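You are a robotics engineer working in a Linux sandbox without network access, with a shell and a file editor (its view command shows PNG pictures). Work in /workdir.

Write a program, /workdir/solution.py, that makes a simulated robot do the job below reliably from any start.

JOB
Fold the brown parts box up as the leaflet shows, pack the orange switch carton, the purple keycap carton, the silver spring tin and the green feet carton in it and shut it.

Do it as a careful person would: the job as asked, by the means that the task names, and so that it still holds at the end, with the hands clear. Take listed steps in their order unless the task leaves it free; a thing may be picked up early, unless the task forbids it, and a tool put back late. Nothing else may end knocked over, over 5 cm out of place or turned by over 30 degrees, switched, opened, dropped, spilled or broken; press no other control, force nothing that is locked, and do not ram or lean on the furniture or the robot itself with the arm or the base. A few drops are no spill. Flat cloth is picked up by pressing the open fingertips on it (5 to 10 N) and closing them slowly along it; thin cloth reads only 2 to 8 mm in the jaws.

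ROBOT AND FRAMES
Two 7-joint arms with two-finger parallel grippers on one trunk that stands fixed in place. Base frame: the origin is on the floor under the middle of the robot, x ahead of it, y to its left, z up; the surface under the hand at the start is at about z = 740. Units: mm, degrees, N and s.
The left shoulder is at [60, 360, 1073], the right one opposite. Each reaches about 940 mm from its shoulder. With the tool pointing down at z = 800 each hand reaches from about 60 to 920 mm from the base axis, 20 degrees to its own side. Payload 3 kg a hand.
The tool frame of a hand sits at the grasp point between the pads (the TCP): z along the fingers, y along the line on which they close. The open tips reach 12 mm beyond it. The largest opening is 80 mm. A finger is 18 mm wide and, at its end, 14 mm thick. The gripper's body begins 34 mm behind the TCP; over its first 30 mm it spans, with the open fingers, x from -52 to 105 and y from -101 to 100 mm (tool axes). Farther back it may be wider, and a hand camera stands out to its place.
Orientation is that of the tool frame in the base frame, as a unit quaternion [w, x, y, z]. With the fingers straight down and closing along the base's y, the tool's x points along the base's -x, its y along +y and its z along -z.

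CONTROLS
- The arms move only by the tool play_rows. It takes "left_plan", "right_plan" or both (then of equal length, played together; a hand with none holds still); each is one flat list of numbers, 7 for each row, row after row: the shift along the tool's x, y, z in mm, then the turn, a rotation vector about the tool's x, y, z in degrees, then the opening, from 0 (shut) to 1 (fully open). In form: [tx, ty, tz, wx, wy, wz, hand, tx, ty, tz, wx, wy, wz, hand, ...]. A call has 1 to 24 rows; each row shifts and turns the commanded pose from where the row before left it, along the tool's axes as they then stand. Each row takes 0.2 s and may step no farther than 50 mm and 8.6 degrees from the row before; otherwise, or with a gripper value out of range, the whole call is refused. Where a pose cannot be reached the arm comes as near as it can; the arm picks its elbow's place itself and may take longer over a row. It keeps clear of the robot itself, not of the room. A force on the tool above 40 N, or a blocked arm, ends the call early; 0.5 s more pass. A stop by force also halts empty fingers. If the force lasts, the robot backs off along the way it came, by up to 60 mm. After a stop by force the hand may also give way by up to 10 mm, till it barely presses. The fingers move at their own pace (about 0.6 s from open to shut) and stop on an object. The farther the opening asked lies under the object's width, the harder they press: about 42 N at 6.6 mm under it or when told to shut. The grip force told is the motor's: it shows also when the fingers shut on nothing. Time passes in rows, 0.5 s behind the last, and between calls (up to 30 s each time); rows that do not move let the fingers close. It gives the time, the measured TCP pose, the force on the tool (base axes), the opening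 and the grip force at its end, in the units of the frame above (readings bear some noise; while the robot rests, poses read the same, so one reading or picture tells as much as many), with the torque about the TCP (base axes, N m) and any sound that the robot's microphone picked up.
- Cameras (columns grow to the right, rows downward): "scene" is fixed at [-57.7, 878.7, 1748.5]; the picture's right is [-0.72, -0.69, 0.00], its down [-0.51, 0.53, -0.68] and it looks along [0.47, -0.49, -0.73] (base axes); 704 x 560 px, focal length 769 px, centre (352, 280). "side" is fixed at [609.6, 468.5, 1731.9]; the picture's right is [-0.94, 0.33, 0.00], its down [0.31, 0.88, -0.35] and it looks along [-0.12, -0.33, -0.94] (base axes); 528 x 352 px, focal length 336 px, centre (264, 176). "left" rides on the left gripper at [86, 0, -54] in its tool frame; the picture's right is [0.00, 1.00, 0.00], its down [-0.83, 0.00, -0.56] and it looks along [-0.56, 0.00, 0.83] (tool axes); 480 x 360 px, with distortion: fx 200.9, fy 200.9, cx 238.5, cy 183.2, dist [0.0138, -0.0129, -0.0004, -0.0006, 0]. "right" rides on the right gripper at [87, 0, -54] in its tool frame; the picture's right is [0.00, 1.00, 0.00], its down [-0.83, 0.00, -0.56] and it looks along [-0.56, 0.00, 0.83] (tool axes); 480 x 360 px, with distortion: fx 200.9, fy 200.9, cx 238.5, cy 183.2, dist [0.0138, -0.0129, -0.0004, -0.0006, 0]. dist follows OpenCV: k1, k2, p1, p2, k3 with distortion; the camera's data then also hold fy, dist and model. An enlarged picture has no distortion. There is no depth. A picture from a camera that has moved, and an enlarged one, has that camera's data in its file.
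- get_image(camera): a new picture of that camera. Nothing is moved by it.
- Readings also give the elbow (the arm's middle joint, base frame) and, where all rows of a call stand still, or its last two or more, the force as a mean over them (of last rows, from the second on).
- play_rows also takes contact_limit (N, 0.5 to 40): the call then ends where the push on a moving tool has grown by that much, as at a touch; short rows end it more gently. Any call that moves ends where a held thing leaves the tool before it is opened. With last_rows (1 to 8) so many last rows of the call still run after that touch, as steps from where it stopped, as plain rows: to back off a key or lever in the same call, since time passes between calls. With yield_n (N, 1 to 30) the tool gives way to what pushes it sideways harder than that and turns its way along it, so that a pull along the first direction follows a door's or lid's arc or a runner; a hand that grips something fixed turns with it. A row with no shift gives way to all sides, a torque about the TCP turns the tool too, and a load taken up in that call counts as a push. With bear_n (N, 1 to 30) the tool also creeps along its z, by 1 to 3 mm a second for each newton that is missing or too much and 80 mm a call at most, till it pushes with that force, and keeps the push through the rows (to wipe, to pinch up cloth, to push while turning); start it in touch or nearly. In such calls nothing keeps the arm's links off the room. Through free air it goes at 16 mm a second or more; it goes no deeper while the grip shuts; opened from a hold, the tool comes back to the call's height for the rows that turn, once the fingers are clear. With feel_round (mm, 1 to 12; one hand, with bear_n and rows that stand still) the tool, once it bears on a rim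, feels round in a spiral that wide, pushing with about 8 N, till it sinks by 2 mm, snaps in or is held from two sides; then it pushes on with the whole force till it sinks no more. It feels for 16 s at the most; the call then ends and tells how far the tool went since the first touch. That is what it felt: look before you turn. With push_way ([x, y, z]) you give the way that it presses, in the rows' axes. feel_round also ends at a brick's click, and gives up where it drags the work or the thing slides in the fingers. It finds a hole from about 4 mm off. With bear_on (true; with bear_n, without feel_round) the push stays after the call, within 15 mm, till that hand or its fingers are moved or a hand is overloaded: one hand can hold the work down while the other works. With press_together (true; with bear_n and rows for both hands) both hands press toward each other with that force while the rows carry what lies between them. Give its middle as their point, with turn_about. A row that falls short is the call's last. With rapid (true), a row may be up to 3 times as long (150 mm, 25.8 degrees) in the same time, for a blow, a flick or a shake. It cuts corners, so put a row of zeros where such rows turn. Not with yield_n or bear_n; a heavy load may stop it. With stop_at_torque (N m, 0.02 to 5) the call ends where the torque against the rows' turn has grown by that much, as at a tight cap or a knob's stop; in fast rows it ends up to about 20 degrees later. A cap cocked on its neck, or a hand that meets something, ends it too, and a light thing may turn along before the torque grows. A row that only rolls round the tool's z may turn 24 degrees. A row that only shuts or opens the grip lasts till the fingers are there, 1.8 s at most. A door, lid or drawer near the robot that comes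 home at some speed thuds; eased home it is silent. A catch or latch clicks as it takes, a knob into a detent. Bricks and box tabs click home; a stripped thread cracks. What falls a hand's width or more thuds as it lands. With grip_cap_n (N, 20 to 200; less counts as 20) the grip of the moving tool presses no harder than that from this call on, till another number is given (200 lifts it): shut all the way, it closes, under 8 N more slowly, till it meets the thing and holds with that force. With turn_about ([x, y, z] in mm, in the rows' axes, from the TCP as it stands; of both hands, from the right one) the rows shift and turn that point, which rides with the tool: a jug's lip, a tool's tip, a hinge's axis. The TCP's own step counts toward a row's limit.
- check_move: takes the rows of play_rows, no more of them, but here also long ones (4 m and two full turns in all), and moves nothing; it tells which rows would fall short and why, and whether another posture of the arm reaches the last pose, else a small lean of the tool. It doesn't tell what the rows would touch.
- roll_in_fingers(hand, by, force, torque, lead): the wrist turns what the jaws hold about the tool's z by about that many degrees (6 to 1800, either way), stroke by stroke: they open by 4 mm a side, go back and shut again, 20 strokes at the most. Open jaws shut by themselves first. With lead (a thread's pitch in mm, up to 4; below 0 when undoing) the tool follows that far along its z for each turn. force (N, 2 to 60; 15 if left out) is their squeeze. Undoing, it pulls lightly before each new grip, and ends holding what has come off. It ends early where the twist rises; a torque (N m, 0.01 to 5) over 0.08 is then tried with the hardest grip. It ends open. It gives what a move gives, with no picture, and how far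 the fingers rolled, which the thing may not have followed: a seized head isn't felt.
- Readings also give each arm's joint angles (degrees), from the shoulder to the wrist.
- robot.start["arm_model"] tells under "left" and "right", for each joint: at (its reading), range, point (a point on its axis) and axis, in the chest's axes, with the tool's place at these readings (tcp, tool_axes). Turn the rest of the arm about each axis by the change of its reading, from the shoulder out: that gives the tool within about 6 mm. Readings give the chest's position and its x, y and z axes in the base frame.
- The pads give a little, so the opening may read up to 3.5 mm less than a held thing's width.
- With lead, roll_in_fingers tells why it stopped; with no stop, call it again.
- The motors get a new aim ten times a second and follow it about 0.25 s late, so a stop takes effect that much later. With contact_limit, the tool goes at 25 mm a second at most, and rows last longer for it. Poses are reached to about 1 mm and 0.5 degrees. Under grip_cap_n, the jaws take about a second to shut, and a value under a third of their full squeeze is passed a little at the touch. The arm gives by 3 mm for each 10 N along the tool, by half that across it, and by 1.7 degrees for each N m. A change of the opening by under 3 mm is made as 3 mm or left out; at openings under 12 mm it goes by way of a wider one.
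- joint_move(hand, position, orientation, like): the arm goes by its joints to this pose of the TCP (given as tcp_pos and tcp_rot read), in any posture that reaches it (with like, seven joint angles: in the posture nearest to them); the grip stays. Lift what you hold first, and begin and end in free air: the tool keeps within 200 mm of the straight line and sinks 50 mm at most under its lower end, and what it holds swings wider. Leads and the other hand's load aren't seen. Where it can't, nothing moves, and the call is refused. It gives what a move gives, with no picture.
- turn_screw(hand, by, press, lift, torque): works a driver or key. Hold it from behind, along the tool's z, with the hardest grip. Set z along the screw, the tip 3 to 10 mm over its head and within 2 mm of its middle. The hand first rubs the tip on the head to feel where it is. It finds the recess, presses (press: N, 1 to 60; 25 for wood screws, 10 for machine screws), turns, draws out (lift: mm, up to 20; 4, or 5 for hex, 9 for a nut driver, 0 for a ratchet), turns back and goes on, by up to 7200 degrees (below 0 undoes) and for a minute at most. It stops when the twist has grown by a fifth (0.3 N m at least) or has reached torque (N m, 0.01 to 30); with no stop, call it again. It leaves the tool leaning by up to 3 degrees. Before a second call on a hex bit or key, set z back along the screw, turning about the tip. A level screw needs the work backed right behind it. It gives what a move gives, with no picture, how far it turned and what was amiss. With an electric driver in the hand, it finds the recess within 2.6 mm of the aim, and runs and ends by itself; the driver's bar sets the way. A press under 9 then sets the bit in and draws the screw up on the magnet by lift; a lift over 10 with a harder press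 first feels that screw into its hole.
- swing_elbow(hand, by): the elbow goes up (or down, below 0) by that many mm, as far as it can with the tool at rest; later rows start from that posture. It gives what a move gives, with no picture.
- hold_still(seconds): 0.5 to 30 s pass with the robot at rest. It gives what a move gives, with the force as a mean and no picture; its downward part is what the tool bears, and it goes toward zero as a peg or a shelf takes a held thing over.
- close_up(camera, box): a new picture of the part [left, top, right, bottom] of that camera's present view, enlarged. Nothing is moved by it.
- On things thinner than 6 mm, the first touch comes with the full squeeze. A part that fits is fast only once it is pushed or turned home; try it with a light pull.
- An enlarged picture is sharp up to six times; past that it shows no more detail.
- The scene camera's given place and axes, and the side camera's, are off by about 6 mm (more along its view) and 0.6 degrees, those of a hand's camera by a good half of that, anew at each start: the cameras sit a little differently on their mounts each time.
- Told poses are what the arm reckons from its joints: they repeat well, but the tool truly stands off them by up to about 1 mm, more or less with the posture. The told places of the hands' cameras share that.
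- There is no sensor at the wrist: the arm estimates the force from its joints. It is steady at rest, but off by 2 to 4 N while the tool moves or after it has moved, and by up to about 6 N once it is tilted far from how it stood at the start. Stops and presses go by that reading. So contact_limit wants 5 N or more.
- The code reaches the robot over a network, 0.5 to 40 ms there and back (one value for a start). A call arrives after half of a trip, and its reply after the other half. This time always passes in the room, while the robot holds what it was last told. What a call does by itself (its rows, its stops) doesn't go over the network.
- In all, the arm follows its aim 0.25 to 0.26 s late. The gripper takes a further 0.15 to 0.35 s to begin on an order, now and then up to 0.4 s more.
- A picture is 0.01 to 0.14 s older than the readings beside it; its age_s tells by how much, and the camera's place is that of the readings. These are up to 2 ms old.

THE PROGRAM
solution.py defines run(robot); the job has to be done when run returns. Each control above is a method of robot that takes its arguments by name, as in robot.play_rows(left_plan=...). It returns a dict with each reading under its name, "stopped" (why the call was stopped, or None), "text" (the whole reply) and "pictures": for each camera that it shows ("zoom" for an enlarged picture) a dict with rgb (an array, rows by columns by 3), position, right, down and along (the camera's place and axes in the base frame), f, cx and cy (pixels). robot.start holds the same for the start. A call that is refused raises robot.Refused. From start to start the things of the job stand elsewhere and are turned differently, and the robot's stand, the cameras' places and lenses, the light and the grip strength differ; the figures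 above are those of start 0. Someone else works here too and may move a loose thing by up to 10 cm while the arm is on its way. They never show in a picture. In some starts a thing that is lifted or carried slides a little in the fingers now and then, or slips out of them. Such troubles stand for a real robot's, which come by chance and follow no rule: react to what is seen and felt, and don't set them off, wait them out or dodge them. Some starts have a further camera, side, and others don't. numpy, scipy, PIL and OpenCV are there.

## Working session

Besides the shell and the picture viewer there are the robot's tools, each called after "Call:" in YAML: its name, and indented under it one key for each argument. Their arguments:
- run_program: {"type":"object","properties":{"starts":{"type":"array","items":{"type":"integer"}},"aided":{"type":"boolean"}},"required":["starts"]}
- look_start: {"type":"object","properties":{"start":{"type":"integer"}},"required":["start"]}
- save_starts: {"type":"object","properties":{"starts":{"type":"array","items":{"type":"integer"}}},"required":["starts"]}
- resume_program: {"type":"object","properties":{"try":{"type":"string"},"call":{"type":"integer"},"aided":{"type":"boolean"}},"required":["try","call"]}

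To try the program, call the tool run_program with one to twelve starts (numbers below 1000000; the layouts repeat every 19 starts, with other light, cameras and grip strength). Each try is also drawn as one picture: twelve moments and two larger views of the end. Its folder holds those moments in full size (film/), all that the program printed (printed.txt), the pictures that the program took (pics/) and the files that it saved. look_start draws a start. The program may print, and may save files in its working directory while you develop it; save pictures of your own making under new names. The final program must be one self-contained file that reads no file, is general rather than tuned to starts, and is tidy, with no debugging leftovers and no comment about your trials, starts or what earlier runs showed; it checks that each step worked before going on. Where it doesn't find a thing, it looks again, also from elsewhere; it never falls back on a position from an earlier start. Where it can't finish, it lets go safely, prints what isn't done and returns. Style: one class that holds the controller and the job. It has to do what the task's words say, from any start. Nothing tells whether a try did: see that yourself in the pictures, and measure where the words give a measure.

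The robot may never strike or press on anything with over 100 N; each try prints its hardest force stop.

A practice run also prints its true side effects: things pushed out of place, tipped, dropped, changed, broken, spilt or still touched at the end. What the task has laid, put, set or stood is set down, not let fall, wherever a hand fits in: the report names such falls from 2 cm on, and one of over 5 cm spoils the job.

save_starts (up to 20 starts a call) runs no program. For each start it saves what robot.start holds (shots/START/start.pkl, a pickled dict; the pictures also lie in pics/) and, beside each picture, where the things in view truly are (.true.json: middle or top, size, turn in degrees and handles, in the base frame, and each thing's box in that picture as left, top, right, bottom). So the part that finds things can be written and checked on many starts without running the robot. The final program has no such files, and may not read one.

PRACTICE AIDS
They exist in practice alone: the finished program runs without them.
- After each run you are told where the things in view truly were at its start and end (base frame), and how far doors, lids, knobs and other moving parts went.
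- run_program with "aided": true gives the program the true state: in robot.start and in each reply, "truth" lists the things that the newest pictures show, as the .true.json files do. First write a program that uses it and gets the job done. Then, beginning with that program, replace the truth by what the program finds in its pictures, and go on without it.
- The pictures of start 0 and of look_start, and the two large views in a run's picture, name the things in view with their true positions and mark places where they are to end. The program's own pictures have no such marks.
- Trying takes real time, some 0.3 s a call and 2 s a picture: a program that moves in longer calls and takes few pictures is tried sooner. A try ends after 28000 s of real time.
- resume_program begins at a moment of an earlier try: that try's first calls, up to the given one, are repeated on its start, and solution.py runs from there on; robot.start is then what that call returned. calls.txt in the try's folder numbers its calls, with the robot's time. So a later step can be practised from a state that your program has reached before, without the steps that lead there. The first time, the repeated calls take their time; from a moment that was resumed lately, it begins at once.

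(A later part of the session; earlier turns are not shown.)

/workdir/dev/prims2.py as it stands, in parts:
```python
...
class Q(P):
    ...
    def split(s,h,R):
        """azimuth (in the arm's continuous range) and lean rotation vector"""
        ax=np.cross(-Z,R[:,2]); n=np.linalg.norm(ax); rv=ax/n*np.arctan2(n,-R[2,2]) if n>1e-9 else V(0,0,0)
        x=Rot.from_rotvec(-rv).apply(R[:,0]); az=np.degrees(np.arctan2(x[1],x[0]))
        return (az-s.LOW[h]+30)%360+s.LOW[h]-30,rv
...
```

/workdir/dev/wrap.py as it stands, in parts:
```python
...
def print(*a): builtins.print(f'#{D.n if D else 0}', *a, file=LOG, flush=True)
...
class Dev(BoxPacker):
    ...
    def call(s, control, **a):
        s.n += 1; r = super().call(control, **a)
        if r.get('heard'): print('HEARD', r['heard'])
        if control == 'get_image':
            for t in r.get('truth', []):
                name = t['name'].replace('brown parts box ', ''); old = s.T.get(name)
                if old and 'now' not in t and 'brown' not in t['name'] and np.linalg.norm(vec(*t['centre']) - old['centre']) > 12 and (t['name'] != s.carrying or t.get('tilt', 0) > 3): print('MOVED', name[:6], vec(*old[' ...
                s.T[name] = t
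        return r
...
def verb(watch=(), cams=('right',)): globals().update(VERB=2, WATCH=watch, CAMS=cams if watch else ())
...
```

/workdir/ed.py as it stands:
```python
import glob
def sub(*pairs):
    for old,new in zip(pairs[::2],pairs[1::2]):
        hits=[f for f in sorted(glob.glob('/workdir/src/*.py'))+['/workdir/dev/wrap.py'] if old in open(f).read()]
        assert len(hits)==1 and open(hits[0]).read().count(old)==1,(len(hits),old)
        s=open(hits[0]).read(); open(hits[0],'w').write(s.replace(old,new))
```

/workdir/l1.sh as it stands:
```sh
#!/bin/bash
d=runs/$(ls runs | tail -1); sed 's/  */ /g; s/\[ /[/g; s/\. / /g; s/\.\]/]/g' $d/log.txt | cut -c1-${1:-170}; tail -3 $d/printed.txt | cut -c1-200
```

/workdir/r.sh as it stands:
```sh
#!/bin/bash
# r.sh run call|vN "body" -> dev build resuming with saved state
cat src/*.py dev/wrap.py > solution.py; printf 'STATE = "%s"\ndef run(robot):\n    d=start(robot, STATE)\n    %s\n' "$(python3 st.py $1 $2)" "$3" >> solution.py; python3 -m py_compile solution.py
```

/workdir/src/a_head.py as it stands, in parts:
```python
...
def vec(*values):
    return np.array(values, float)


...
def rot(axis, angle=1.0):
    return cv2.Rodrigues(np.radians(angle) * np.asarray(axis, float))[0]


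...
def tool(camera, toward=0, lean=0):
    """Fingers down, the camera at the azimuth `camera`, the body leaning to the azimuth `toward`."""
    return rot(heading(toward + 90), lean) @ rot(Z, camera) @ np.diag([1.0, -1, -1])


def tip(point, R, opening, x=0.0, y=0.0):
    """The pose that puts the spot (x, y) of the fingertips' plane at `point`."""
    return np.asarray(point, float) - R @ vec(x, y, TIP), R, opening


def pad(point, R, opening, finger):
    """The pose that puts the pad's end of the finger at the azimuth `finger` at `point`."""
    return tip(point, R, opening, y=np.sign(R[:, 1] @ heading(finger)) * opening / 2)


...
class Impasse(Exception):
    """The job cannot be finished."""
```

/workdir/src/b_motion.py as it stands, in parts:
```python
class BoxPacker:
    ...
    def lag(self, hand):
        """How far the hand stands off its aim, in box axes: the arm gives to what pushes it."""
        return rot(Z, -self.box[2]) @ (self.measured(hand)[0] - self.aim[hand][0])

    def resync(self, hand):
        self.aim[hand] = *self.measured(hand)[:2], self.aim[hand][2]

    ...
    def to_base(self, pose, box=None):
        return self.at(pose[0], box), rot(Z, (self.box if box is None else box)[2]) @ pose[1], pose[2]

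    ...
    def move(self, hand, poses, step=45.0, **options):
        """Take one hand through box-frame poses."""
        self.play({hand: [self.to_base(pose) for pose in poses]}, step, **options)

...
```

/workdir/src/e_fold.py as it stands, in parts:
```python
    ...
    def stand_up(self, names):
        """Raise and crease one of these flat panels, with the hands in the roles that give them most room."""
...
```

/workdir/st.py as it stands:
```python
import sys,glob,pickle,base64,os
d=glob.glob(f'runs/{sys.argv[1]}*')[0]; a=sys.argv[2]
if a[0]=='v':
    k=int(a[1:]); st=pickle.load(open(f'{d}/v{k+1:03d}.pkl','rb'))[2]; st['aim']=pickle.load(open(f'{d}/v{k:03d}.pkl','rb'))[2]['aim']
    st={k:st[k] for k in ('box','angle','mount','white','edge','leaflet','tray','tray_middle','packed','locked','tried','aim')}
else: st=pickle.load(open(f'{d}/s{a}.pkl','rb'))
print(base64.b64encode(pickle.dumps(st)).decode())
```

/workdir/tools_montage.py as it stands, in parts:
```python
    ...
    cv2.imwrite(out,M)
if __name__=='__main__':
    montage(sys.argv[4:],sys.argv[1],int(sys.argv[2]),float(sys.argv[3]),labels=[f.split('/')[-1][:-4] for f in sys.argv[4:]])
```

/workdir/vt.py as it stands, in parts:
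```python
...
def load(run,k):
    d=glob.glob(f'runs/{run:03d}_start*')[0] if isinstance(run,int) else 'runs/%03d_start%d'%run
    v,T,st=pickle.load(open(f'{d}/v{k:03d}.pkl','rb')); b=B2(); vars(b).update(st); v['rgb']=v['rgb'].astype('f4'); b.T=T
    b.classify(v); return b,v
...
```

```bash
cd /workdir; ./l1.sh | paste - - | cut -c1-200
```

```text
#1 r [50 -58 8] lag [0.1 0.3 0.1] 8.9 fw=89.9 wt=71.4 iw=108.8 tab -55.32 4.65	#1 F [-1.4 4 1.2] T [-110 4 -110] grip 37.9 tilt [-0.1 0.1 -0.2]
#3 r [50 -58 8] lag [-0.1 0.1 0.1] 8.9 fw=89.9 wt=71.4 iw=108.7 tab -55.24 4.65	#3 F [-1.5 4.5 0.7] T [-111 -36 -150] grip 38.1 tilt [-0.1 -0.1 -0.2]
#4 r [50 -58 8] lag [0.8 -0.6 0.5] 15.9 fw=89.8 wt=69.6 iw=108.7 tab -53.80 4.88	#4 F [-0.3 1.7 0.5] T [-151 -25 40] grip 0.0 tilt [-0.1 -0.1 0.2]
#5 r [50 -58 12] lag [0.4 -1 -0.2] 16.3 fw=89.8 wt=69.5 iw=108.6 tab -53.63 4.90	#5 F [0.4 1.7 -1 ] T [-183 -84 10] grip 0.5 tilt [-0.1 -0.1 0.2]
#6 r [50 -58 9] lag [0.2 -0.4 0.6] 16.3 fw=89.8 wt=69.6 iw=108.4 tab -53.55 4.89	#6 F [0 1.4 1.3] T [-121 -16 30] grip 0.2 tilt [0.1 -0.1 0.2]
#7 r [50 -58 8] lag [0.3 -0.2 0.7] 15.9 fw=89.8 wt=69.6 iw=108.3 tab -53.46 4.90	#7 F [0.1 0.9 1.6] T [-124 -106 -10] grip 0.9 tilt [-0.1 -0.1 0.2]
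#8 r [50 -58 7] lag [0.6 -0.4 1 ] 15.9 fw=89.8 wt=69.7 iw=108.1 tab -53.37 4.89	#8 F [0.1 0.5 3 ] T [-37 -209 0] grip 0.1 tilt [-0.2 0 0.2]
#9 r [50 -58 6] lag [0.3 -0.5 1.9] 15.9 fw=89.8 wt=69.7 iw=108.1 tab -53.37 4.89	#9 F [2 0.4 6 ] T [-34 -119 -30] grip 0.9 tilt [0 0.2 0.2]
#10 r [50 -58 5] lag [0.2 -0.4 2.8] 15.9 fw=89.8 wt=69.7 iw=108.0 tab -53.29 4.89	#10 F [2.3 -1.1 8.2] T [-13 -80 -20] grip 0.2 tilt [0.2 0.3 0.2]
#11 r [50 -58 4] lag [0.2 -0.3 3.8] 15.9 fw=89.8 wt=69.7 iw=108.0 tab -53.29 4.89	#11 F [2.3 -1 8 ] T [-2 -70 -20] grip 0.5 tilt [0.2 0.3 0.2]
#12 r [50 -58 2] lag [0.1 -0.3 5.7] 15.9 fw=89.8 wt=69.8 iw=107.9 tab -53.29 4.88	#12 F [1.6 -0.3 11.4] T [-42 -59 -20] grip 0.4 tilt [0.3 0.4 0.2]
#13 r [50 -58 0] lag [-0.1 -0.2 7.3] 15.9 fw=89.7 wt=70.3 iw=107.4 tab -53.27 4.84	#13 F [1.9 -1.4 14.6] T [35 -141 -30] grip 0.1 tilt [0.3 0.4 0.2]
#14 r [50 -58 -2] lag [-0.2 -0 9.3] 15.9 fw=89.7 wt=70.3 iw=107.3 tab -53.19 4.84	#14 F [5.2 -3.6 20.2] T [129 -45 -10] grip 0.1 tilt [0.4 0.4 0.2]
#15 r [50 -58 -4] lag [-0.3 0.3 11.2] 15.9 fw=89.9 wt=70.3 iw=107.2 tab -53.09 4.82	#15 F [6.7 -4.8 24.6] T [179 -36 -10] grip 0.1 tilt [0.7 0.5 0.2]
#16 r [50 -58 -6] lag [-0.4 0.8 13.3] 15.9 fw=90.4 wt=69.5 iw=107.9 tab -53.01 4.84	#16 F [7.9 -4.4 28.4] T [209 -37 40] grip 0.0 tilt [0.7 0.6 0.2]
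```

```bash
cd /workdir
cat > tmp/body.py <<'EOF'
verb(('front wall','wall top','inner wall'),('right',))
    d.aim['right']=d.to_base(pad((50,-58,4),tool(0),0,90)); d.resync('left')
    def ft():
        B=rot(Z,-d.box[2]); F=B@vec(*d.readings['right_wrist_force']); print('   F',F)
    def go(y,z,o): d.move('right',[pad((50,y,z),tool(0),o,90)]*3,3,may_lose=True); ft()
    go(-58,9,0); go(-45,9,26)
    for y in (-52,-54,-55,-56,-57): go(y,9,26)
    for z in (7,5,3,1,-1,-3,-5):
        go(-57,z,26)
        if d.clicks: break
    go(-45,14,26)
EOF
./r.sh 068_start9 v32 "$(cat tmp/body.py)"
```

```text
(no output)
```

Call:
resume_program:
  try: "068_start9"
  call: 202
  aided: true

```text
start 9: the program ran to its end; ended at 398 s after 30 calls; force stops 0; side effects: parts box inner is still touched; parts box left side is still touched; picture: runs/076_start9/film.png
truly, at the start (base frame, mm): brown parts box middle [470.0, 262.0, 741.0], turned -133.0 degrees; orange switch carton middle [456.0, -127.0, 754.0], turned -45.0 degrees; brown parts box inside top [471.0, 261.0, 743.0], turned -133.0 degrees; purple keycap carton middle [464.0, -248.0, 753.0], turned -52.0 degrees; silver spring tin middle [397.0, -174.0, 753.0], turned -48.0 degrees; green feet carton middle [523.0, -201.0, 753.0], turned -42.0 degrees; brown parts box left lid wing middle [669.0, 225.0, 741.0], turned to 0.0 degrees (shut 90.0, open 0.0); brown parts box left back ear middle [615.0, 291.0, 741.0], turned to 0.0 degrees (shut 90.0, open 0.0); blue order tray middle [458.0, -186.0, 746.0], turned -48.0 degrees; brown parts box lid middle [591.0, 147.0, 741.0], turned to -0.0 degrees (shut 90.0, open 0.0); brown parts box back wall middle [532.0, 203.0, 741.0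], turned to -0.0 degrees (shut 90.0, open 0.0); brown parts box left side middle [553.0, 350.0, 741.0], turned to 0.0 degrees (shut 90.0, open 0.0); brown parts box lid flap middle [647.0, 95.0, 741.0], turned to 0.0 degrees (shut 90.0, open 0.0); parts box leaflet middle [905.0, 132.0, 873.0], turned -88.0 degrees; brown parts box left front ear middle [489.0, 410.0, 741.0], turned to -0.0 degrees (shut 90.0, open 0.0); brown parts box right lid wing middle [518.0, 65.0, 741.0], turned to 0.0 degrees (shut 90.0, open 0.0)
truly, at the end (base frame, mm): brown parts box middle [488.0, 200.0, 743.0], turned -89.0 degrees; orange switch carton middle [456.0, -127.0, 754.0], turned -45.0 degrees; brown parts box inside top [489.0, 200.0, 744.0], turned -89.0 degrees; purple keycap carton middle [464.0, -248.0, 753.0], turned -52.0 degrees; green feet carton middle [523.0, -201.0, 753.0], turned -42.0 degrees; brown parts box right front ear middle [431.0, 131.0, 769.0], turned to 89.5 degrees (shut 90.0, open 0.0); brown parts box left side middle [486.0, 297.0, 766.0], turned to 88.4 degrees (shut 90.0, open 0.0); brown parts box front wall middle [426.0, 199.0, 767.0], turned to 88.9 degrees (shut 90.0, open 0.0); brown parts box inner wall middle [437.0, 199.0, 771.0], turned to 99.1 degrees (shut 90.0, open 0.0); brown parts box left back ear middle [547.0, 271.0, 767.0], turned to 85.1 degrees (shut 90.0, open 0.0); brown parts box wall top middle [429.0, 199.0, 793.0], turned to 69.1 degrees (shut 90.0, open 0.0); brown parts box right side middle [490.0, 103.0, 768.0], turned to 88.3 degrees (shut 90.0, open 0.0); brown parts box left front ear middle [428.0, 267.0, 767.0], turned to 89.5 degrees (shut 90.0, open 0.0); brown parts box right back ear middle [550.0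, 132.0, 768.0], turned to 85.8 degrees (shut 90.0, open 0.0); brown parts box back wall middle [574.0, 202.0, 742.0], turned to 0.1 degrees (shut 90.0, open 0.0); brown parts box left lid wing middle [655.0, 314.0, 742.0], turned to 0.5 degrees (shut 90.0, open 0.0)
truly, parts that move: brown parts box left lid wing turns from 90 (shut) to 0 (open) degrees: 0 at the start, 0 to 0.5 on the way, 0.5 at the end; brown parts box left back ear turns from 90 (shut) to 0 (open) degrees: 0 at the start, 0 to 85.1 on the way, 85.1 at the end; brown parts box lid turns from 90 (shut) to 0 (open) degrees: -0 at the start, -0 to -0 on the way, -0 at the end; brown parts box back wall turns from 90 (shut) to 0 (open) degrees: -0 at the start, -0.1 to 0.1 on the way, 0.1 at the end; brown parts box left side turns from 90 (shut) to 0 (open) degrees: 0 at the start, 0 to 88.4 on the way, 88.4 at the end; brown parts box lid flap turns from 90 (shut) to 0 (open) degrees: 0 at the start, 0 to 0 on the way, 0 at the end; brown parts box left front ear turns from 90 (shut) to 0 (open) degrees: -0 at the start, -0 to 89.6 on the way, 89.5 at the end; brown parts box right lid wing turns from 90 (shut) to 0 (open) degrees: 0 at the start, 0 to 0 on the way, 0 at the end
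```

```bash
cd /workdir; ./l1.sh | tr '\n' ' ' | sed 's/#[0-9]* F/F/g; s/#/\n#/g'
```

```text
#1 r [50 -58 9] lag [0.4 0.1 -0.5] 8.9 fw=89.9 wt=71.4 iw=108.8 tab -55.32 4.65 F [-1.6 4 0.5] 
#2 r [50 -58 9] lag [0.2 -1.1 -0.2] 25.9 fw=89.8 wt=69.8 iw=108.4 tab -53.71 4.86 F [0.3 1.4 0.2] 
#3 r [50 -65 9] lag [-0.1 -0 0.2] 26.3 fw=89.8 wt=69.6 iw=108.5 tab -53.63 4.89 F [-0.4 3.6 0.3] 
#4 r [50 -67 9] lag [-0.3 -0 0.7] 26.3 fw=89.8 wt=69.6 iw=108.5 tab -53.63 4.89 F [-1.1 4.2 -0.3] 
#5 r [50 -68 9] lag [-0.3 1 0.7] 26.3 fw=89.8 wt=69.6 iw=108.5 tab -53.63 4.89 F [-1.2 4.1 -0.3] 
#6 r [50 -69 9] lag [-0.4 0.8 0.3] 26.6 fw=89.8 wt=69.6 iw=108.5 tab -53.63 4.89 F [-1.7 5.6 0.3] 
#7 r [50 -70 9] lag [-0.2 1.1 0.8] 26.6 fw=89.8 wt=69.6 iw=108.6 tab -53.71 4.89 F [-2.3 5.7 0 ] 
#8 r [50 -70 7] lag [-0.4 0.4 1.8] 26.6 fw=89.8 wt=69.6 iw=108.6 tab -53.71 4.89 F [-1.9 5.3 1.7] 
#9 r [50 -70 5] lag [0.1 1.1 2.8] 26.3 fw=89.8 wt=69.6 iw=108.6 tab -53.71 4.89 F [1.2 3.4 5.1] 
#10 r [50 -70 3] lag [-0 1.1 4.7] 26.3 fw=89.8 wt=69.6 iw=108.6 tab -53.71 4.89 F [1.3 3.6 9.3] 
#11 r [50 -70 1] lag [-0.1 1.2 6.6] 26.3 fw=89.8 wt=69.6 iw=108.6 tab -53.71 4.89 F [2.4 2.8 11.6] 
#12 r [50 -70 -1] lag [-0.4 1.3 8.5] 26.3 fw=89.8 wt=69.7 iw=108.5 tab -53.71 4.88 F [3.4 1.9 15.1] 
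#13 r [50 -70 -3] lag [-0.5 1.5 10.5] 25.9 fw=89.8 wt=69.7 iw=108.5 tab -53.71 4.88 F [6.6 -0.2 20.6] 
#14 r [50 -70 -5] lag [-0.8 1.6 12.4] 25.9 fw=89.8 wt=69.8 iw=108.3 tab -53.62 4.87 F [6.6 0.1 24.5] 
#15 r [50 -58 14] lag [0.4 -0.6 0.5] 26.3 fw=88.9 wt=69.1 iw=99.1 tab -45.45 6.22 F [0.2 2 -0.1] 
```

```bash
cd /workdir; cat > tmp/body.py <<'EOF'
verb(('front wall','wall top','inner wall'),('right',))
    d.aim['right']=d.to_base(pad((50,-58,4),tool(0),0,90)); d.resync('left')
    def ft():
        B=rot(Z,-d.box[2]); F=B@vec(*d.readings['right_wrist_force']); print('   F',F)
    def go(y,z,o): d.move('right',[tip((50,y,z),tool(0),o)]*3,3,may_lose=True); ft()
    go(-58,9,0); go(-58,9,32); go(-65,9,32); go(-65,1,32)
    for o in (25,21.5,18,14.5):
        go(-65,1,o)
        if d.clicks: break
    for z in (-2,-5):
        if d.clicks: break
        go(-65,z,14.5)
    go(-65,9,32)
EOF
./r.sh 068_start9 v32 "$(cat tmp/body.py)"; cat > l2.sh <<'EOF'
#!/bin/bash
./l1.sh | tr '\n' ' ' | sed 's/#[0-9]* F/F/g; s/#/\n#/g'
EOF
chmod +x l2.sh
```

```text
(no output)
```

Call:
resume_program:
  try: "068_start9"
  call: 202
  aided: true

```text
start 9: the program ran to its end; ended at 393 s after 20 calls; force stops 0; side effects: parts box inner is still touched; parts box left side is still touched; picture: runs/077_start9/film.png
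truly, at the start (base frame, mm): brown parts box middle [470.0, 262.0, 741.0], turned -133.0 degrees; orange switch carton middle [456.0, -127.0, 754.0], turned -45.0 degrees; brown parts box inside top [471.0, 261.0, 743.0], turned -133.0 degrees; purple keycap carton middle [464.0, -248.0, 753.0], turned -52.0 degrees; silver spring tin middle [397.0, -174.0, 753.0], turned -48.0 degrees; green feet carton middle [523.0, -201.0, 753.0], turned -42.0 degrees; brown parts box left lid wing middle [669.0, 225.0, 741.0], turned to 0.0 degrees (shut 90.0, open 0.0); brown parts box left back ear middle [615.0, 291.0, 741.0], turned to 0.0 degrees (shut 90.0, open 0.0); blue order tray middle [458.0, -186.0, 746.0], turned -48.0 degrees; brown parts box lid middle [591.0, 147.0, 741.0], turned to -0.0 degrees (shut 90.0, open 0.0); brown parts box back wall middle [532.0, 203.0, 741.0], turned to -0.0 degrees (shut 90.0, open 0.0); brown parts box left side middle [553.0, 350.0, 741.0], turned to 0.0 degrees (shut 90.0, open 0.0); brown parts box lid flap middle [647.0, 95.0, 741.0], turned to 0.0 degrees (shut 90.0, open 0.0); parts box leaflet middle [905.0, 132.0, 873.0], turned -88.0 degrees; brown parts box left front ear middle [489.0, 410.0, 741.0], turned to -0.0 degrees (shut 90.0, open 0.0); brown parts box right lid wing middle [518.0, 65.0, 741.0], turned to 0.0 degrees (shut 90.0, open 0.0)
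truly, at the end (base frame, mm): brown parts box middle [490.0, 201.0, 742.0], turned -88.0 degrees; orange switch carton middle [456.0, -127.0, 754.0], turned -45.0 degrees; brown parts box inside top [491.0, 201.0, 744.0], turned -88.0 degrees; purple keycap carton middle [464.0, -248.0, 753.0], turned -52.0 degrees; green feet carton middle [523.0, -201.0, 753.0], turned -42.0 degrees; brown parts box left side middle [486.0, 298.0, 766.0], turned to 88.7 degrees (shut 90.0, open 0.0); brown parts box right front ear middle [434.0, 131.0, 768.0], turned to 89.6 degrees (shut 90.0, open 0.0); brown parts box front wall middle [428.0, 199.0, 767.0], turned to 89.5 degrees (shut 90.0, open 0.0); brown parts box inner wall middle [435.0, 199.0, 768.0], turned to 98.1 degrees (shut 90.0, open 0.0); brown parts box left back ear middle [548.0, 272.0, 767.0], turned to 85.1 degrees (shut 90.0, open 0.0); brown parts box wall top middle [431.0, 199.0, 792.0], turned to 80.9 degrees (shut 90.0, open 0.0); brown parts box left front ear middle [429.0, 267.0, 767.0], turned to 89.6 degrees (shut 90.0, open 0.0); brown parts box right side middle [493.0, 104.0, 767.0], turned to 88.8 degrees (shut 90.0, open 0.0); brown parts box back wall middle [576.0, 203.0, 742.0], turned to -0.1 degrees (shut 90.0, open 0.0); brown parts box right back ear middle [552.0, 133.0, 768.0], turned to 85.8 degrees (shut 90.0, open 0.0); brown parts box left lid wing middle [656.0, 316.0, 742.0], turned to 0.5 degrees (shut 90.0, open 0.0)
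truly, parts that move: brown parts box left lid wing turns from 90 (shut) to 0 (open) degrees: 0 at the start, 0 to 0.5 on the way, 0.5 at the end; brown parts box left back ear turns from 90 (shut) to 0 (open) degrees: 0 at the start, 0 to 85.1 on the way, 85.1 at the end; brown parts box lid turns from 90 (shut) to 0 (open) degrees: -0 at the start, -0 to -0 on the way, -0 at the end; brown parts box back wall turns from 90 (shut) to 0 (open) degrees: -0 at the start, -0.1 to 0.1 on the way, -0.1 at the end; brown parts box left side turns from 90 (shut) to 0 (open) degrees: 0 at the start, 0 to 88.7 on the way, 88.7 at the end; brown parts box lid flap turns from 90 (shut) to 0 (open) degrees: 0 at the start, 0 to 0 on the way, 0 at the end; brown parts box left front ear turns from 90 (shut) to 0 (open) degrees: -0 at the start, -0 to 89.8 on the way, 89.6 at the end; brown parts box right lid wing turns from 90 (shut) to 0 (open) degrees: 0 at the start, 0 to 0 on the way, 0 at the end
```

```bash
cd /workdir; ./l2.sh
```

```text
#1 r [50 -58 9] lag [0.4 0.1 -0.5] 8.9 fw=89.9 wt=71.5 iw=108.7 tab -55.32 4.64 F [-1.2 3.8 0.3] 
#2 r [50 -58 9] lag [0.2 -1.1 -0.2] 31.8 fw=89.8 wt=69.8 iw=108.4 tab -53.71 4.86 F [0.5 1.3 0.1] 
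#3 r [50 -65 9] lag [0.4 -0.5 0.2] 31.8 fw=89.8 wt=69.6 iw=108.5 tab -53.63 4.89 F [0.8 1.5 0.5] 
#4 r [50 -65 1] lag [-0.3 0.4 6.4] 31.8 fw=89.7 wt=70.1 iw=107.5 tab -53.19 4.87 F [3.3 -1.9 12.3] 
#5 r [50 -65 1] lag [-0.2 1.9 6.6] 25.5 fw=90.3 wt=69.0 iw=109.1 tab -53.63 4.89 F [3.4 0.3 13.4] 
#6 r [50 -65 1] lag [-0.3 2.4 6.7] 22.2 fw=89.9 wt=69.5 iw=109.0 tab -53.97 4.88 F [3.3 2.6 13 ] 
#7 r [50 -65 1] lag [-0.6 3.1 6.7] 19.6 fw=89.9 wt=69.5 iw=109.1 tab -54.05 4.87 F [3.6 4.2 12.8] 
#8 r [50 -65 1] lag [-0.7 2.9 5.8] 14.8 fw=89.7 wt=77.7 iw=102.7 tab -55.30 3.96 F [0 6.5 9.9] 
#9 HEARD click, click 
#9 r [50 -65 -2] lag [-0.7 3 8.5] 14.4 fw=89.6 wt=80.6 iw=99.8 tab -55.24 3.64 F [4.2 3.4 17.1] 
#10 r [50 -65 9] lag [0.8 -0.8 -0.1] 31.4 fw=89.5 wt=80.9 iw=98.1 tab -54.06 3.63 F [-0.1 0.8 -0.3] 
```

```bash
cd /workdir
sed 's/  */ /g' runs/068_start1/log.txt | cut -c1-160 | tr '\n' '|'; echo; sed 's/  */ /g' runs/068_start0/log.txt | cut -c1-200; sed 's/  */ /g' runs/068_start15/log.txt | cut -c1-160 | tr '\n' '|'
```

```text
#15 v8 survey [487,186,45] ERR [-0.2 -1.7 0.9] |#15 table 295.0 850.0 -50.0 [ 490. -160.]|#19 appr l v10 [ 0.3 1.5 -0.1] [183 246]|#22 lift r ls 270|#52 v12 ras [488,187,45] ls=13|#59 lift l rs 90|#89 v16 ras [489,186,45] ERR [ 0.7 -2. 0.6] [662 761] rs=82|#93 appr l v18 [-1.5 -2.8 0.4] [309 435]|#93 slide the box into place: the box has moved|#102 v20 stbip [489,186,45] ERR [ 0.5 -1.8 0.6] [666 764]|#106 appr l v22 [-1.5 -2.5 0.2] [296 430]|#119 v24 stbip [489,198,-89] |#123 appr r v26 [ 1. 1.5 -0.1] [299 372]|#156 v28 rtls [491,198,-89] ERR [-1. -2.2 0.8] [735 813] ls=82|#189 v32 ftlei [490,195,-88] ERR [-1.3 -2.7 0.7] [763 811] lfe=85 lbe=85|#222 v36 ftrei [491,195,-88] ERR [-0.9 -2.3 0.3] [714 785] rfe=85 rbe=86|#238 v40 stfw [490,193,-87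] ERR [-1.2 -2.3 1.2] [582 772] fw=0/32|#273 v44 ltfw [487,161,-83] ERR [-0.6 -2.2 0.3] [794 808] fw=31/54 wt=51 iw=63 ls=84|#282 lock the front wall: stopped in row 8 (right hand): the force on the tool passed its limit at 43 N (the readings are from after the stop); the commanded po|#293 v48 ltfw [495,163,-81] ERR [-0.6 -2.3 0.2] [764 805] fw=52/43|#296 appr l v50 [ 1.5 1.5 -0.2] [485 560]|#302 lock the front wall: stopped in row 13 (right hand): the force on the tool passed its limit at 42 N (the readings are from after the stop); the commanded p|#313 v52 ltfw [503,165,-79] ERR [-1.6 -2.2 1.1] [783 823] fw=40|#316 appr l v54 [ 1.7 1.2 -0.2] [527 569]|#322 lock the front wall: stopped in row 11 (right hand): the force on the tool passed its limit at 40 N (the readings are from after the stop); the commanded p|#333 v56 ltfw [511,167,-77] ERR [-1.6 -2. 0.9] [812 834]|#335 Stopped: could not lock the front wall. Not done: fold the box, pack the orange switch carton, pack the purple keycap carton, pack the silver spring tin, p|
#15 v8 survey [546,276,-4] ERR [-0.1 -1.5 0.1] 
#15 table 240.0 770.0 -20.0 [ 485. -125.]
#15 v8 survey [455,41,-15] ERR [-1.1 -0.8 -0.4] |#15 table 245.0 785.0 -100.0 [ 515. -265.]|#19 appr r v10 [ 1.5 -0.9 0.1] [326 329]|#22 lift l ls 90|#30 OFF l lift_edge [-11.8 3.4 -3.6] 0.1|#32 OFF l lift_edge [-11.1 3.3 -3.5] 0.1|#33 OFF l hover [-11.5 3.7 -2.8] 0.3|#40 OFF l hover [-11.6 3.9 -3.1] 0.3|#41 OFF l crease [-11.5 3.1 -3. ] 0.4|#42 OFF l crease [-12. 2.5 -3.2] 0.2|#44 OFF l crease [-11.3 3.5 -3.4] 0.2|#45 OFF l rise [-12.2 3.2 -3.4] 0.2|#48 OFF l look [-11.3 3.1 -3.1] 0.5|#52 v12 ras [459,43,-16] |#89 v16 ras [458,43,-16] ls=11 rs=81|#106 v20 stbip [488,200,-90] ERR [-2.2 -0.7 0.1] [715 760]|#113 lift l ls 270|#143 v24 rtls [490,201,-90] ls=82|#176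 v28 ftlei [489,202,-90] ERR [-2.3 -1.4 0.1] [734 806] lfe=85 lbe=86|#209 v32 ftrei [489,201,-90] rfe=84 rbe=86|#225 v36 stfw [488,201,-90] ERR [-1.6 -1.8 0. ] [664 771] fw=0/31|#252 v40 ltfw [489,201,-90] fw=29/90 wt=82 iw=97 ls=89 rs=89|#256 appr r v42 [-1.3 1. -0.1] [362 403]|#269 v44 stbip [456,180,-90] fw=90|#306 v48 rtllw [456,180,-90] llw=91/99|#343 v52 rtrlw [457,181,-90] rlw=90|#347 appr r v54 [-0.6 1.5 0.1] [397 442]|#360 v56 stbip [499,151,-25] |#386 v60 ctf [499,151,-25] ERR [-1.1 -0.4 -0.1] [730 884] lid=9/22 lf=60/54|#403 appr r v66 [-0.2 1.9 -0.1] [366 533]|#415 v69 ptosc [499,150,-25] ERR [-1. -0.9 -0.2] [722 879] bw=10/0 lid=9/22|#444 v78 ptpkc [499,150,-25] ERR [-1.2 -0.8 -0.2] [740 902] lid=9/22|#473 v87 ptsst [499,150,-25] ERR [-1.2 -0.8 -0.1] [710 860] lid=9/22|#491 appr r v93 [-0.5 1.4 -0.4] [324 542]|#503 v96 ptgfc [499,150,-25] ERR [-1.2 -0.8 -0.3] [708 850] lid=9/22|#533 v100 stl [499,148,-24] bw=10/88 lid=94 lf=85|#533 The box is folded, packed and shut.|
```

```bash
cd /workdir; sed -n 20,34p runs/068_start15/calls.txt | cut -c1-220; python3 - <<'EOF'
from ed import sub
sub("        if r.get('heard'): print('HEARD', r['heard'])",
"""        if r.get('heard'): print('HEARD', r['heard'])
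        odd = [k for k in r if k not in s.robot.start and k not in ('heard', 'truth', 'stopped') and k not in s.keys]
        if odd: s.keys = (*s.keys, *odd); print('KEY', [(k, str(r[k])[:150]) for k in odd])""")
sub("n = 0; k = 0;", "keys = (); n = 0; k = 0;")
EOF
python3 - <<'EOF'
import pickle,base64
v,T,st=pickle.load(open('/workdir/runs/068_start15/v009.pkl','rb'))
print(st['tried'],st['box'])
EOF
```

```text
20 25.3 s play_rows
21 26.8 s play_rows
22 28.3 s play_rows
23 29.8 s play_rows
24 31.0 s play_rows
25 32.9 s play_rows
26 35.9 s play_rows
27 39.0 s play_rows
28 41.7 s play_rows
29 47.1 s play_rows
30 51.6 s play_rows
31 56.1 s hold_still
32 58.6 s play_rows
33 60.7 s play_rows
34 62.2 s play_rows
[('left side', 'left')] [454.91400447  41.17764175 -15.44849891]
```

```bash
cd /workdir; ./r.sh 068_start15 v8 "d.tried=[]; verb(); d.stand_up(['left side']); print(d.readings['text'][:900])"
```

```text
(no output)
```

Call:
resume_program:
  try: "068_start15"
  call: 15
  aided: true

```text
start 15: the program ran to its end; ended at 90 s after 32 calls; force stops 0; side effects: none; picture: runs/078_start15/film.png
truly, at the start (base frame, mm): brown parts box middle [456.0, 42.0, 741.0], turned -15.0 degrees; orange switch carton middle [457.0, -306.0, 754.0], turned 79.0 degrees; brown parts box inside top [457.0, 44.0, 743.0], turned -15.0 degrees; purple keycap carton middle [553.0, -231.0, 753.0], turned 72.0 degrees; silver spring tin middle [529.0, -328.0, 753.0], turned 76.0 degrees; green feet carton middle [480.0, -208.0, 753.0], turned 82.0 degrees; brown parts box left side middle [339.0, 74.0, 741.0], turned to 0.0 degrees (shut 90.0, open 0.0); blue order tray middle [504.0, -271.0, 746.0], turned 76.0 degrees; brown parts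 box front wall middle [433.0, -41.0, 741.0], turned to -0.0 degrees (shut 90.0, open 0.0); brown parts box left front ear middle [316.0, -10.0, 741.0], turned to -0.0 degrees (shut 90.0, open 0.0); brown parts box back wall middle [479.0, 125.0, 741.0], turned to -0.0 degrees (shut 90.0, open 0.0); brown parts box wall top middle [426.0, -68.0, 741.0], turned to -0.0 degrees (shut 90.0, open 0.0); teal t-shirt middle [479.0, -636.0, 786.0], its own corners (two of the hem, then the upper outer ends) [[578.0, -679.0, 742.0], [545.0, -660.0, 741.0], [576.0, -596.0, 770.0], [575.0, -610.0, 744.0]], the middle of its top edge [420.0, -615.0, 819.0], 12% lying open; brown parts box left back ear middle [362.0, 157.0, 741.0], turned to 0.0 degrees (shut 90.0, open 0.0); brown parts box inner wall middle [419.0, -94.0, 741.0], turned to -0.0 degrees (shut 90.0, open 0.0); brown parts box right side middle [573.0, 10.0, 741.0], turned to 0.0 degrees (shut 90.0, open 0.0)
truly, at the end (base frame, mm): brown parts box middle [458.0, 42.0, 741.0], turned -16.0 degrees; orange switch carton middle [457.0, -306.0, 754.0], turned 79.0 degrees; brown parts box inside top [459.0, 44.0, 743.0], turned -16.0 degrees; purple keycap carton middle [553.0, -231.0, 753.0], turned 72.0 degrees; silver spring tin middle [529.0, -328.0, 753.0], turned 76.0 degrees; green feet carton middle [480.0, -208.0, 753.0], turned 82.0 degrees; brown parts box left side middle [342.0, 75.0, 747.0], turned to 12.5 degrees (shut 90.0, open 0.0); brown parts box left back ear middle [366.0, 157.0, 747.0], turned to 0.0 degrees (shut 90.0, open 0.0); brown parts box left front ear middle [319.0, -10.0, 747.0], turned to 0.0 degrees (shut 90.0, open 0.0); brown parts box front wall middle [435.0, -41.0, 742.0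], turned to 0.0 degrees (shut 90.0, open 0.0); brown parts box right side middle [575.0, 9.0, 742.0], turned to 0.4 degrees (shut 90.0, open 0.0); brown parts box back wall middle [482.0, 125.0, 742.0], turned to 0.0 degrees (shut 90.0, open 0.0); brown parts box wall top middle [427.0, -68.0, 742.0], turned to -0.0 degrees (shut 90.0, open 0.0); brown parts box right back ear middle [598.0, 92.0, 742.0], turned to 0.1 degrees (shut 90.0, open 0.0); brown parts box right front ear middle [551.0, -75.0, 742.0], turned to 0.0 degrees (shut 90.0, open 0.0); brown parts box inner wall middle [420.0, -94.0, 742.0], turned to -0.0 degrees (shut 90.0, open 0.0)
truly, parts that move: brown parts box left side turns from 90 (shut) to 0 (open) degrees: 0 at the start, 0 to 32.6 on the way, 12.5 at the end; brown parts box front wall turns from 90 (shut) to 0 (open) degrees: -0 at the start, -0 to -0 on the way, 0 at the end; brown parts box left front ear turns from 90 (shut) to 0 (open) degrees: -0 at the start, -0 to -0 on the way, 0 at the end; brown parts box back wall turns from 90 (shut) to 0 (open) degrees: -0 at the start, -0 to 0.1 on the way, 0 at the end; brown parts box wall top turns from 90 (shut) to 0 (open) degrees: -0 at the start, -0 to -0 on the way, -0 at the end; brown parts box left back ear turns from 90 (shut) to 0 (open) degrees: 0 at the start, 0 to 0 on the way, 0 at the end; brown parts box inner wall turns from 90 (shut) to 0 (open) degrees: -0 at the start, -0 to -0 on the way, -0 at the end; brown parts box right side turns from 90 (shut) to 0 (open) degrees: 0 at the start, 0 to 0.4 on the way, 0.4 at the end
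```

```bash
cd /workdir; ./l1.sh 260 | head -40
```

```text
#1 KEY [("left joints allow a turn about the tool's z of", '[200.0, -210.0]')]
#1 l [-230 -0 118] lag [-0.4 0.8 -0.4] 80.0 
#2 KEY [("right joints allow a turn about the tool's z of", '[280.0, -110.0]')]
#2 r [68 0 76.4] lag [-0.1 -0.2 0.7] 48.1 
#4 appr r v2 [1.7 -0.7 0.1] [327 335]
#5 r [68 0 9.2] lag [-0.3 0.4 0 ] 48.1 
#6 r [68 0 4.7] lag [-0.1 0.3 0.4] 48.1 
#7 r [68 0 -4.8] lag [-0 0.6 9.5] 48.1 
#7 lift l ls 90
#8 l [-150.7 0 76 ] lag [-0.7 -0.3 -0.1] 80.0 
#9 l [-111.7 -0 6.7] lag [-0.5 0.3 -0 ] 80.0 
#10 l [-111.7 -0 0.2] lag [-0.3 0.7 1.9] 80.0 
#11 l [-101.2 -0 1.1] lag [-2.2 -0.1 0.7] 80.0 
#12 l [-88.2 0 28.7] lag [-3.8 0.2 -0.4] 80.0 
#13 l [-130.8 0 10.3] lag [0 0.3 -0 ] 44.1 
#15 l [-82.2 -0 45.7] lag [-11.6 0.5 -3.4] 44.1 
#15 OFF l lift_edge [-11.1 3.6 -3.4] 0.2
#16 KEY [('left_mean force', '[0.14, 0.95, 0.24]'), ('right_mean force', '[4.16, -2.79, 16.2]')]
#17 l [-128.8 0 36.7] lag [-12.2 0.8 -3.1] 44.1 
#17 OFF l lift_edge [-11.5 4 -3.1] 0.3
#18 l [-215.7 -0 76 ] lag [-11.5 0.7 -3.1] 0.0 
#18 OFF l hover [-10.9 3.7 -3.1] 0.3
#19 r [68 0 9.2] lag [-0.1 0.2 -0.2] 48.1 
#20 r [68 0 18.4] lag [-0.1 0 0 ] 48.1 
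#21 r [30 0 76.4] lag [-0 0 0.2] 48.1 
#22 r [30 0 9.2] lag [0.3 -0.5 0.4] 48.1 
#23 r [30 0 4.7] lag [-0.5 0.1 0.5] 48.1 
#24 r [30 0 -4.8] lag [-0.3 0.4 9.5] 48.1 
#25 l [-217 4 76.4] lag [-12 0.5 -3 ] 0.0 
#25 OFF l hover [-11.4 3.6 -3 ] 0.1
#26 l [-157 4 21.2] lag [-11.4 -0.1 -3.1] 0.0 
#26 OFF l crease [-11 2.9 -3.1] 0.2
#27 l [-71.2 4 28.9] lag [-11.9 0.2 -3.5] 0.0 
#27 OFF l crease [-11.4 3.4 -3.5] 0.2
#29 l [-115.3 4 34.8] lag [-12.2 0.5 -3.3] 0.0 
#29 OFF l crease [-11.6 3.7 -3.3] 0.1
#30 l [-115.3 4 76.4] lag [-11.6 -0.5 -4 ] 0.0 
#30 OFF l rise [-11.3 2.6 -4 ] 0.3
#31 r [30 0 9.2] lag [0 -0.3 0.2] 48.1 
#32 r [30 0 76.4] lag [0.4 0.1 -0.5] 48.1 
```

```bash
cd /workdir; cat > tmp/body.py <<'EOF'
d.tried=[]
    old=d.call
    def call(c,**a):
        r=old(c,**a)
        if d.n in (13,14,15):
            print(np.array(a['left_plan']).reshape(-1,7)[:,:3].sum(0), len(a['left_plan'])//7, d.lag('left'), [l for l in r['text'].split('\n') if not l.startswith(('right_','chest','truth')) and len(l)<200])
        if d.n==15: raise Impasse()
        return r
    d.call=call
    try: d.stand_up(['left side'])
    except Impasse: pass
EOF
./r.sh 068_start15 v8 "$(cat tmp/body.py)"
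```

```text
(no output)
```

Call:
resume_program:
  try: "068_start15"
  call: 15

```text
start 15: the program crashed; ended at 24 s after 3 calls; force stops 0; side effects: none; picture: runs/079_start15/film.png
truly, at the start (base frame, mm): brown parts box middle [456.0, 42.0, 741.0], turned -15.0 degrees; orange switch carton middle [457.0, -306.0, 754.0], turned 79.0 degrees; brown parts box inside top [457.0, 44.0, 743.0], turned -15.0 degrees; purple keycap carton middle [553.0, -231.0, 753.0], turned 72.0 degrees; silver spring tin middle [529.0, -328.0, 753.0], turned 76.0 degrees; green feet carton middle [480.0, -208.0, 753.0], turned 82.0 degrees; brown parts box left side middle [339.0, 74.0, 741.0], turned to 0.0 degrees (shut 90.0, open 0.0); blue order tray middle [504.0, -271.0, 746.0], turned 76.0 degrees; brown parts box front wall middle [433.0, -41.0, 741.0], turned to -0.0 degrees (shut 90.0, open 0.0); brown parts box left front ear middle [316.0, -10.0, 741.0], turned to -0.0 degrees (shut 90.0, open 0.0); brown parts box back wall middle [479.0, 125.0, 741.0], turned to -0.0 degrees (shut 90.0, open 0.0); brown parts box wall top middle [426.0, -68.0, 741.0], turned to -0.0 degrees (shut 90.0, open 0.0); teal t-shirt middle [479.0, -636.0, 786.0], its own corners (two of the hem, then the upper outer ends) [[578.0, -679.0, 742.0], [545.0, -660.0, 741.0], [576.0, -596.0, 770.0], [575.0, -610.0, 744.0]], the middle of its top edge [420.0, -615.0, 819.0], 12% lying open; brown parts box left back ear middle [362.0, 157.0, 741.0], turned to 0.0 degrees (shut 90.0, open 0.0); brown parts box inner wall middle [419.0, -94.0, 741.0], turned to -0.0 degrees (shut 90.0, open 0.0); brown parts box right side middle [573.0, 10.0, 741.0], turned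 to 0.0 degrees (shut 90.0, open 0.0)
truly, at the end (base frame, mm): brown parts box middle [456.0, 42.0, 741.0], turned -15.0 degrees; orange switch carton middle [457.0, -306.0, 754.0], turned 79.0 degrees; brown parts box inside top [457.0, 44.0, 743.0], turned -15.0 degrees; purple keycap carton middle [553.0, -231.0, 753.0], turned 72.0 degrees; silver spring tin middle [529.0, -328.0, 753.0], turned 76.0 degrees; green feet carton middle [480.0, -208.0, 753.0], turned 82.0 degrees; brown parts box right side middle [573.0, 10.0, 741.0], turned to 0.0 degrees (shut 90.0, open 0.0); brown parts box right back ear middle [596.0, 93.0, 741.0], turned to 0.0 degrees (shut 90.0, open 0.0); brown parts box right front ear middle [550.0, -74.0, 741.0], turned to -0.0 degrees (shut 90.0, open 0.0); brown parts box front wall middle [433.0, -41.0, 741.0], turned to -0.0 degrees (shut 90.0, open 0.0); brown parts box back wall middle [479.0, 125.0, 741.0], turned to -0.0 degrees (shut 90.0, open 0.0); brown parts box wall top middle [426.0, -68.0, 741.0], turned to -0.0 degrees (shut 90.0, open 0.0); brown parts box left side middle [339.0, 74.0, 741.0], turned to 0.0 degrees (shut 90.0, open 0.0); brown parts box inner wall middle [419.0, -94.0, 741.0], turned to -0.0 degrees (shut 90.0, open 0.0); brown parts box left back ear middle [362.0, 157.0, 741.0], turned to 0.0 degrees (shut 90.0, open 0.0); brown parts box left front ear middle [316.0, -10.0, 741.0], turned to -0.0 degrees (shut 90.0, open 0.0)
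truly, parts that move: brown parts box left side turns from 90 (shut) to 0 (open) degrees: 0 at the start, 0 to 0 on the way, 0 at the end; brown parts box front wall turns from 90 (shut) to 0 (open) degrees: -0 at the start, -0 to -0 on the way, -0 at the end; brown parts box left front ear turns from 90 (shut) to 0 (open) degrees: -0 at the start, -0 to -0 on the way, -0 at the end; brown parts box back wall turns from 90 (shut) to 0 (open) degrees: -0 at the start, -0 to -0 on the way, -0 at the end; brown parts box wall top turns from 90 (shut) to 0 (open) degrees: -0 at the start, -0 to -0 on the way, -0 at the end; brown parts box left back ear turns from 90 (shut) to 0 (open) degrees: 0 at the start, 0 to 0 on the way, 0 at the end; brown parts box inner wall turns from 90 (shut) to 0 (open) degrees: -0 at the start, -0 to -0 on the way, -0 at the end; brown parts box right side turns from 90 (shut) to 0 (open) degrees: 0 at the start, 0 to 0 on the way, 0 at the end
Traceback (most recent call last):
  File "solution.py", line 1186, in approach
    try: super().approach(hand, *a, **k)
         ~~~~~~~~~~~~~~~~^^^^^^^^^^^^^^^
  File "solution.py", line 630, in approach
    box, _, (found, sought) = self.fit_box([self.photograph(which) for which in HANDS], (2, 2, 0.7))
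                                            ~~~~~~~~~~~~~~~^^^^^^^
  File "solution.py", line 1168, in photograph
    pickle.dump((keep, s.T, s.state()), open(f'v{s.k:03d}.pkl', 'wb'))
    ~~~~~~~~~~~^^^^^^^^^^^^^^^^^^^^^^^^^^^^^^^^^^^^^^^^^^^^^^^^^^^^^^^
AttributeError: Can't get local object 'run.<locals>.call'

During handling of the above exception, another exception occurred:

Traceback (most recent call last):
  File "solution.py", line 1244, in run
    try: d.stand_up(['left side'])
         ~~~~~~~~~~^^^^^^^^^^^^^^^
  File "solution.py", line 777, in stand_up
    self.pin(holder, self.pinning(-s * 68, y))
    ~~~~~~~~^^^^^^^^^^^^^^^^^^^^^^^^^^^^^^^^^^
  File "solution.py", line 675, in pin
    self.approach(hand, pose)
    ~~~~~~~~~~~~~^^^^^^^^^^^^
  File "solution.py", line 1189, in approach
    if u and (s.tal[0] < .6 * s.tal[1] or np.linalg.norm(d) > 1.5): print('  appr', hand[0], f'v{s.k}', d, s.tal)
              ~~~~~^^^
IndexError: string index out of range
```

```bash
cd /workdir; ./l1.sh 900 | tail -4
```

```text
#2 KEY [("right joints allow a turn about the tool's z of", '[280.0, -110.0]')]
    if u and (s.tal[0] < .6 * s.tal[1] or np.linalg.norm(d) > 1.5): print('  appr', hand[0], f'v{s.k}', d, s.tal)
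              ~~~~~^^^
IndexError: string index out of range
```

```bash
cd /workdir; python3 - <<'EOF'
from ed import sub
sub("        if odd: s.keys = (*s.keys, *odd); print('KEY', [(k, str(r[k])[:150]) for k in odd])",
"""        odd = [k for k in odd if 'joints allow' not in k and 'mean' not in k]
        if odd: s.keys = (*s.keys, *odd); print('KEY', [(k, str(r[k])[:150]) for k in odd])
        f = sys._getframe(1); who = []
        while f: who.append(f.f_code.co_name); f = f.f_back
        pickle.dump(dict(n=s.n, control=control, args=a, who=[w for w in who if w not in ('call', 'play', 'move', 'nudge', 'travel')][:3], aim=dict(s.aim), box=s.box,
                         reply={k: v for k, v in r.items() if k not in ('pictures', 'truth', 'text')}, text=r['text'][:1500] if control != 'get_image' else ''), TRACE); TRACE.flush()""")
sub("LOG = open('log.txt', 'w')", "LOG = open('log.txt', 'w'); TRACE = open('trace.pkl', 'wb')")
sub("D.tal = ''", "D.tal = (1, 1)")
sub("odd = np.abs(e).max() > 1.6 or s.tal == '' if isinstance(s.tal, str) else np.abs(e).max() > 1.6 or s.tal[0] < .85 * s.tal[1]", "odd = np.abs(e).max() > 3 or s.tal[0] < .8 * s.tal[1]")
sub("np.linalg.norm(d) > 1.5)", "np.linalg.norm(d) > 2.7)")
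EOF
cat > tr.py <<'EOF'
"""tr.py run_dir_prefix from to : per-call trace"""
import sys,glob,pickle,numpy as np
from scipy.spatial.transform import Rotation as Rot
np.set_printoptions(precision=1,suppress=True,linewidth=200)
def trace(p):
    f=open(sorted(glob.glob(f'runs/{p}*'))[-1]+'/trace.pkl','rb'); out=[]
    while True:
        try: out.append(pickle.load(f))
        except EOFError: return out
def line(c):
    r=c['reply']; s=f"#{c['n']} {c['who'][0]}"
    if c['control']!='play_rows': s+=' '+c['control']
    b=c['box'] if c['box'] is not None else np.zeros(3); B=Rot.from_euler('z',-b[2],degrees=True).as_matrix()
    for h in('left','right'):
        if h+'_plan' in c['args']:
            p,R,o=c['aim'][h]; t=B@(p+12*R[:,2]-[b[0],b[1],740])
            s+=f" {h[0]}{len(c['args'][h+'_plan'])//7} {t.round()} lag{B@(np.array(r[h+'_tcp_pos'])-p)} w{r[h+'_gripper_width']} F{(B@np.array(r[h+'_wrist_force'])).round()}"
    for k in r:
        if k in('stopped','heard') and r[k] or 'reach' in k: s+=f' {k}:{str(r[k])[:70]}'
    import re
    return re.sub(r'\.(?=[ \]])','',re.sub(' +',' ',s)).replace('[ ','[').replace(' ]',']')
if __name__=='__main__':
    for c in trace(sys.argv[1]):
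        if int(sys.argv[2])<=c['n']<=int(sys.argv[3]) and c['control']!='get_image':
            print(line(c))
            if len(sys.argv)>4: print(c['text'])
EOF
./r.sh 068_start15 v8 "d.tried=[]; d.crease=None; d.unpin=lambda *a: sys.exit(); del d.crease, d.unpin; Dev.unpin=lambda *a: (_ for _ in ()).throw(Impasse())
    try: d.stand_up(['left side'])
    except Impasse: pass"
```

```text
(no output)
```

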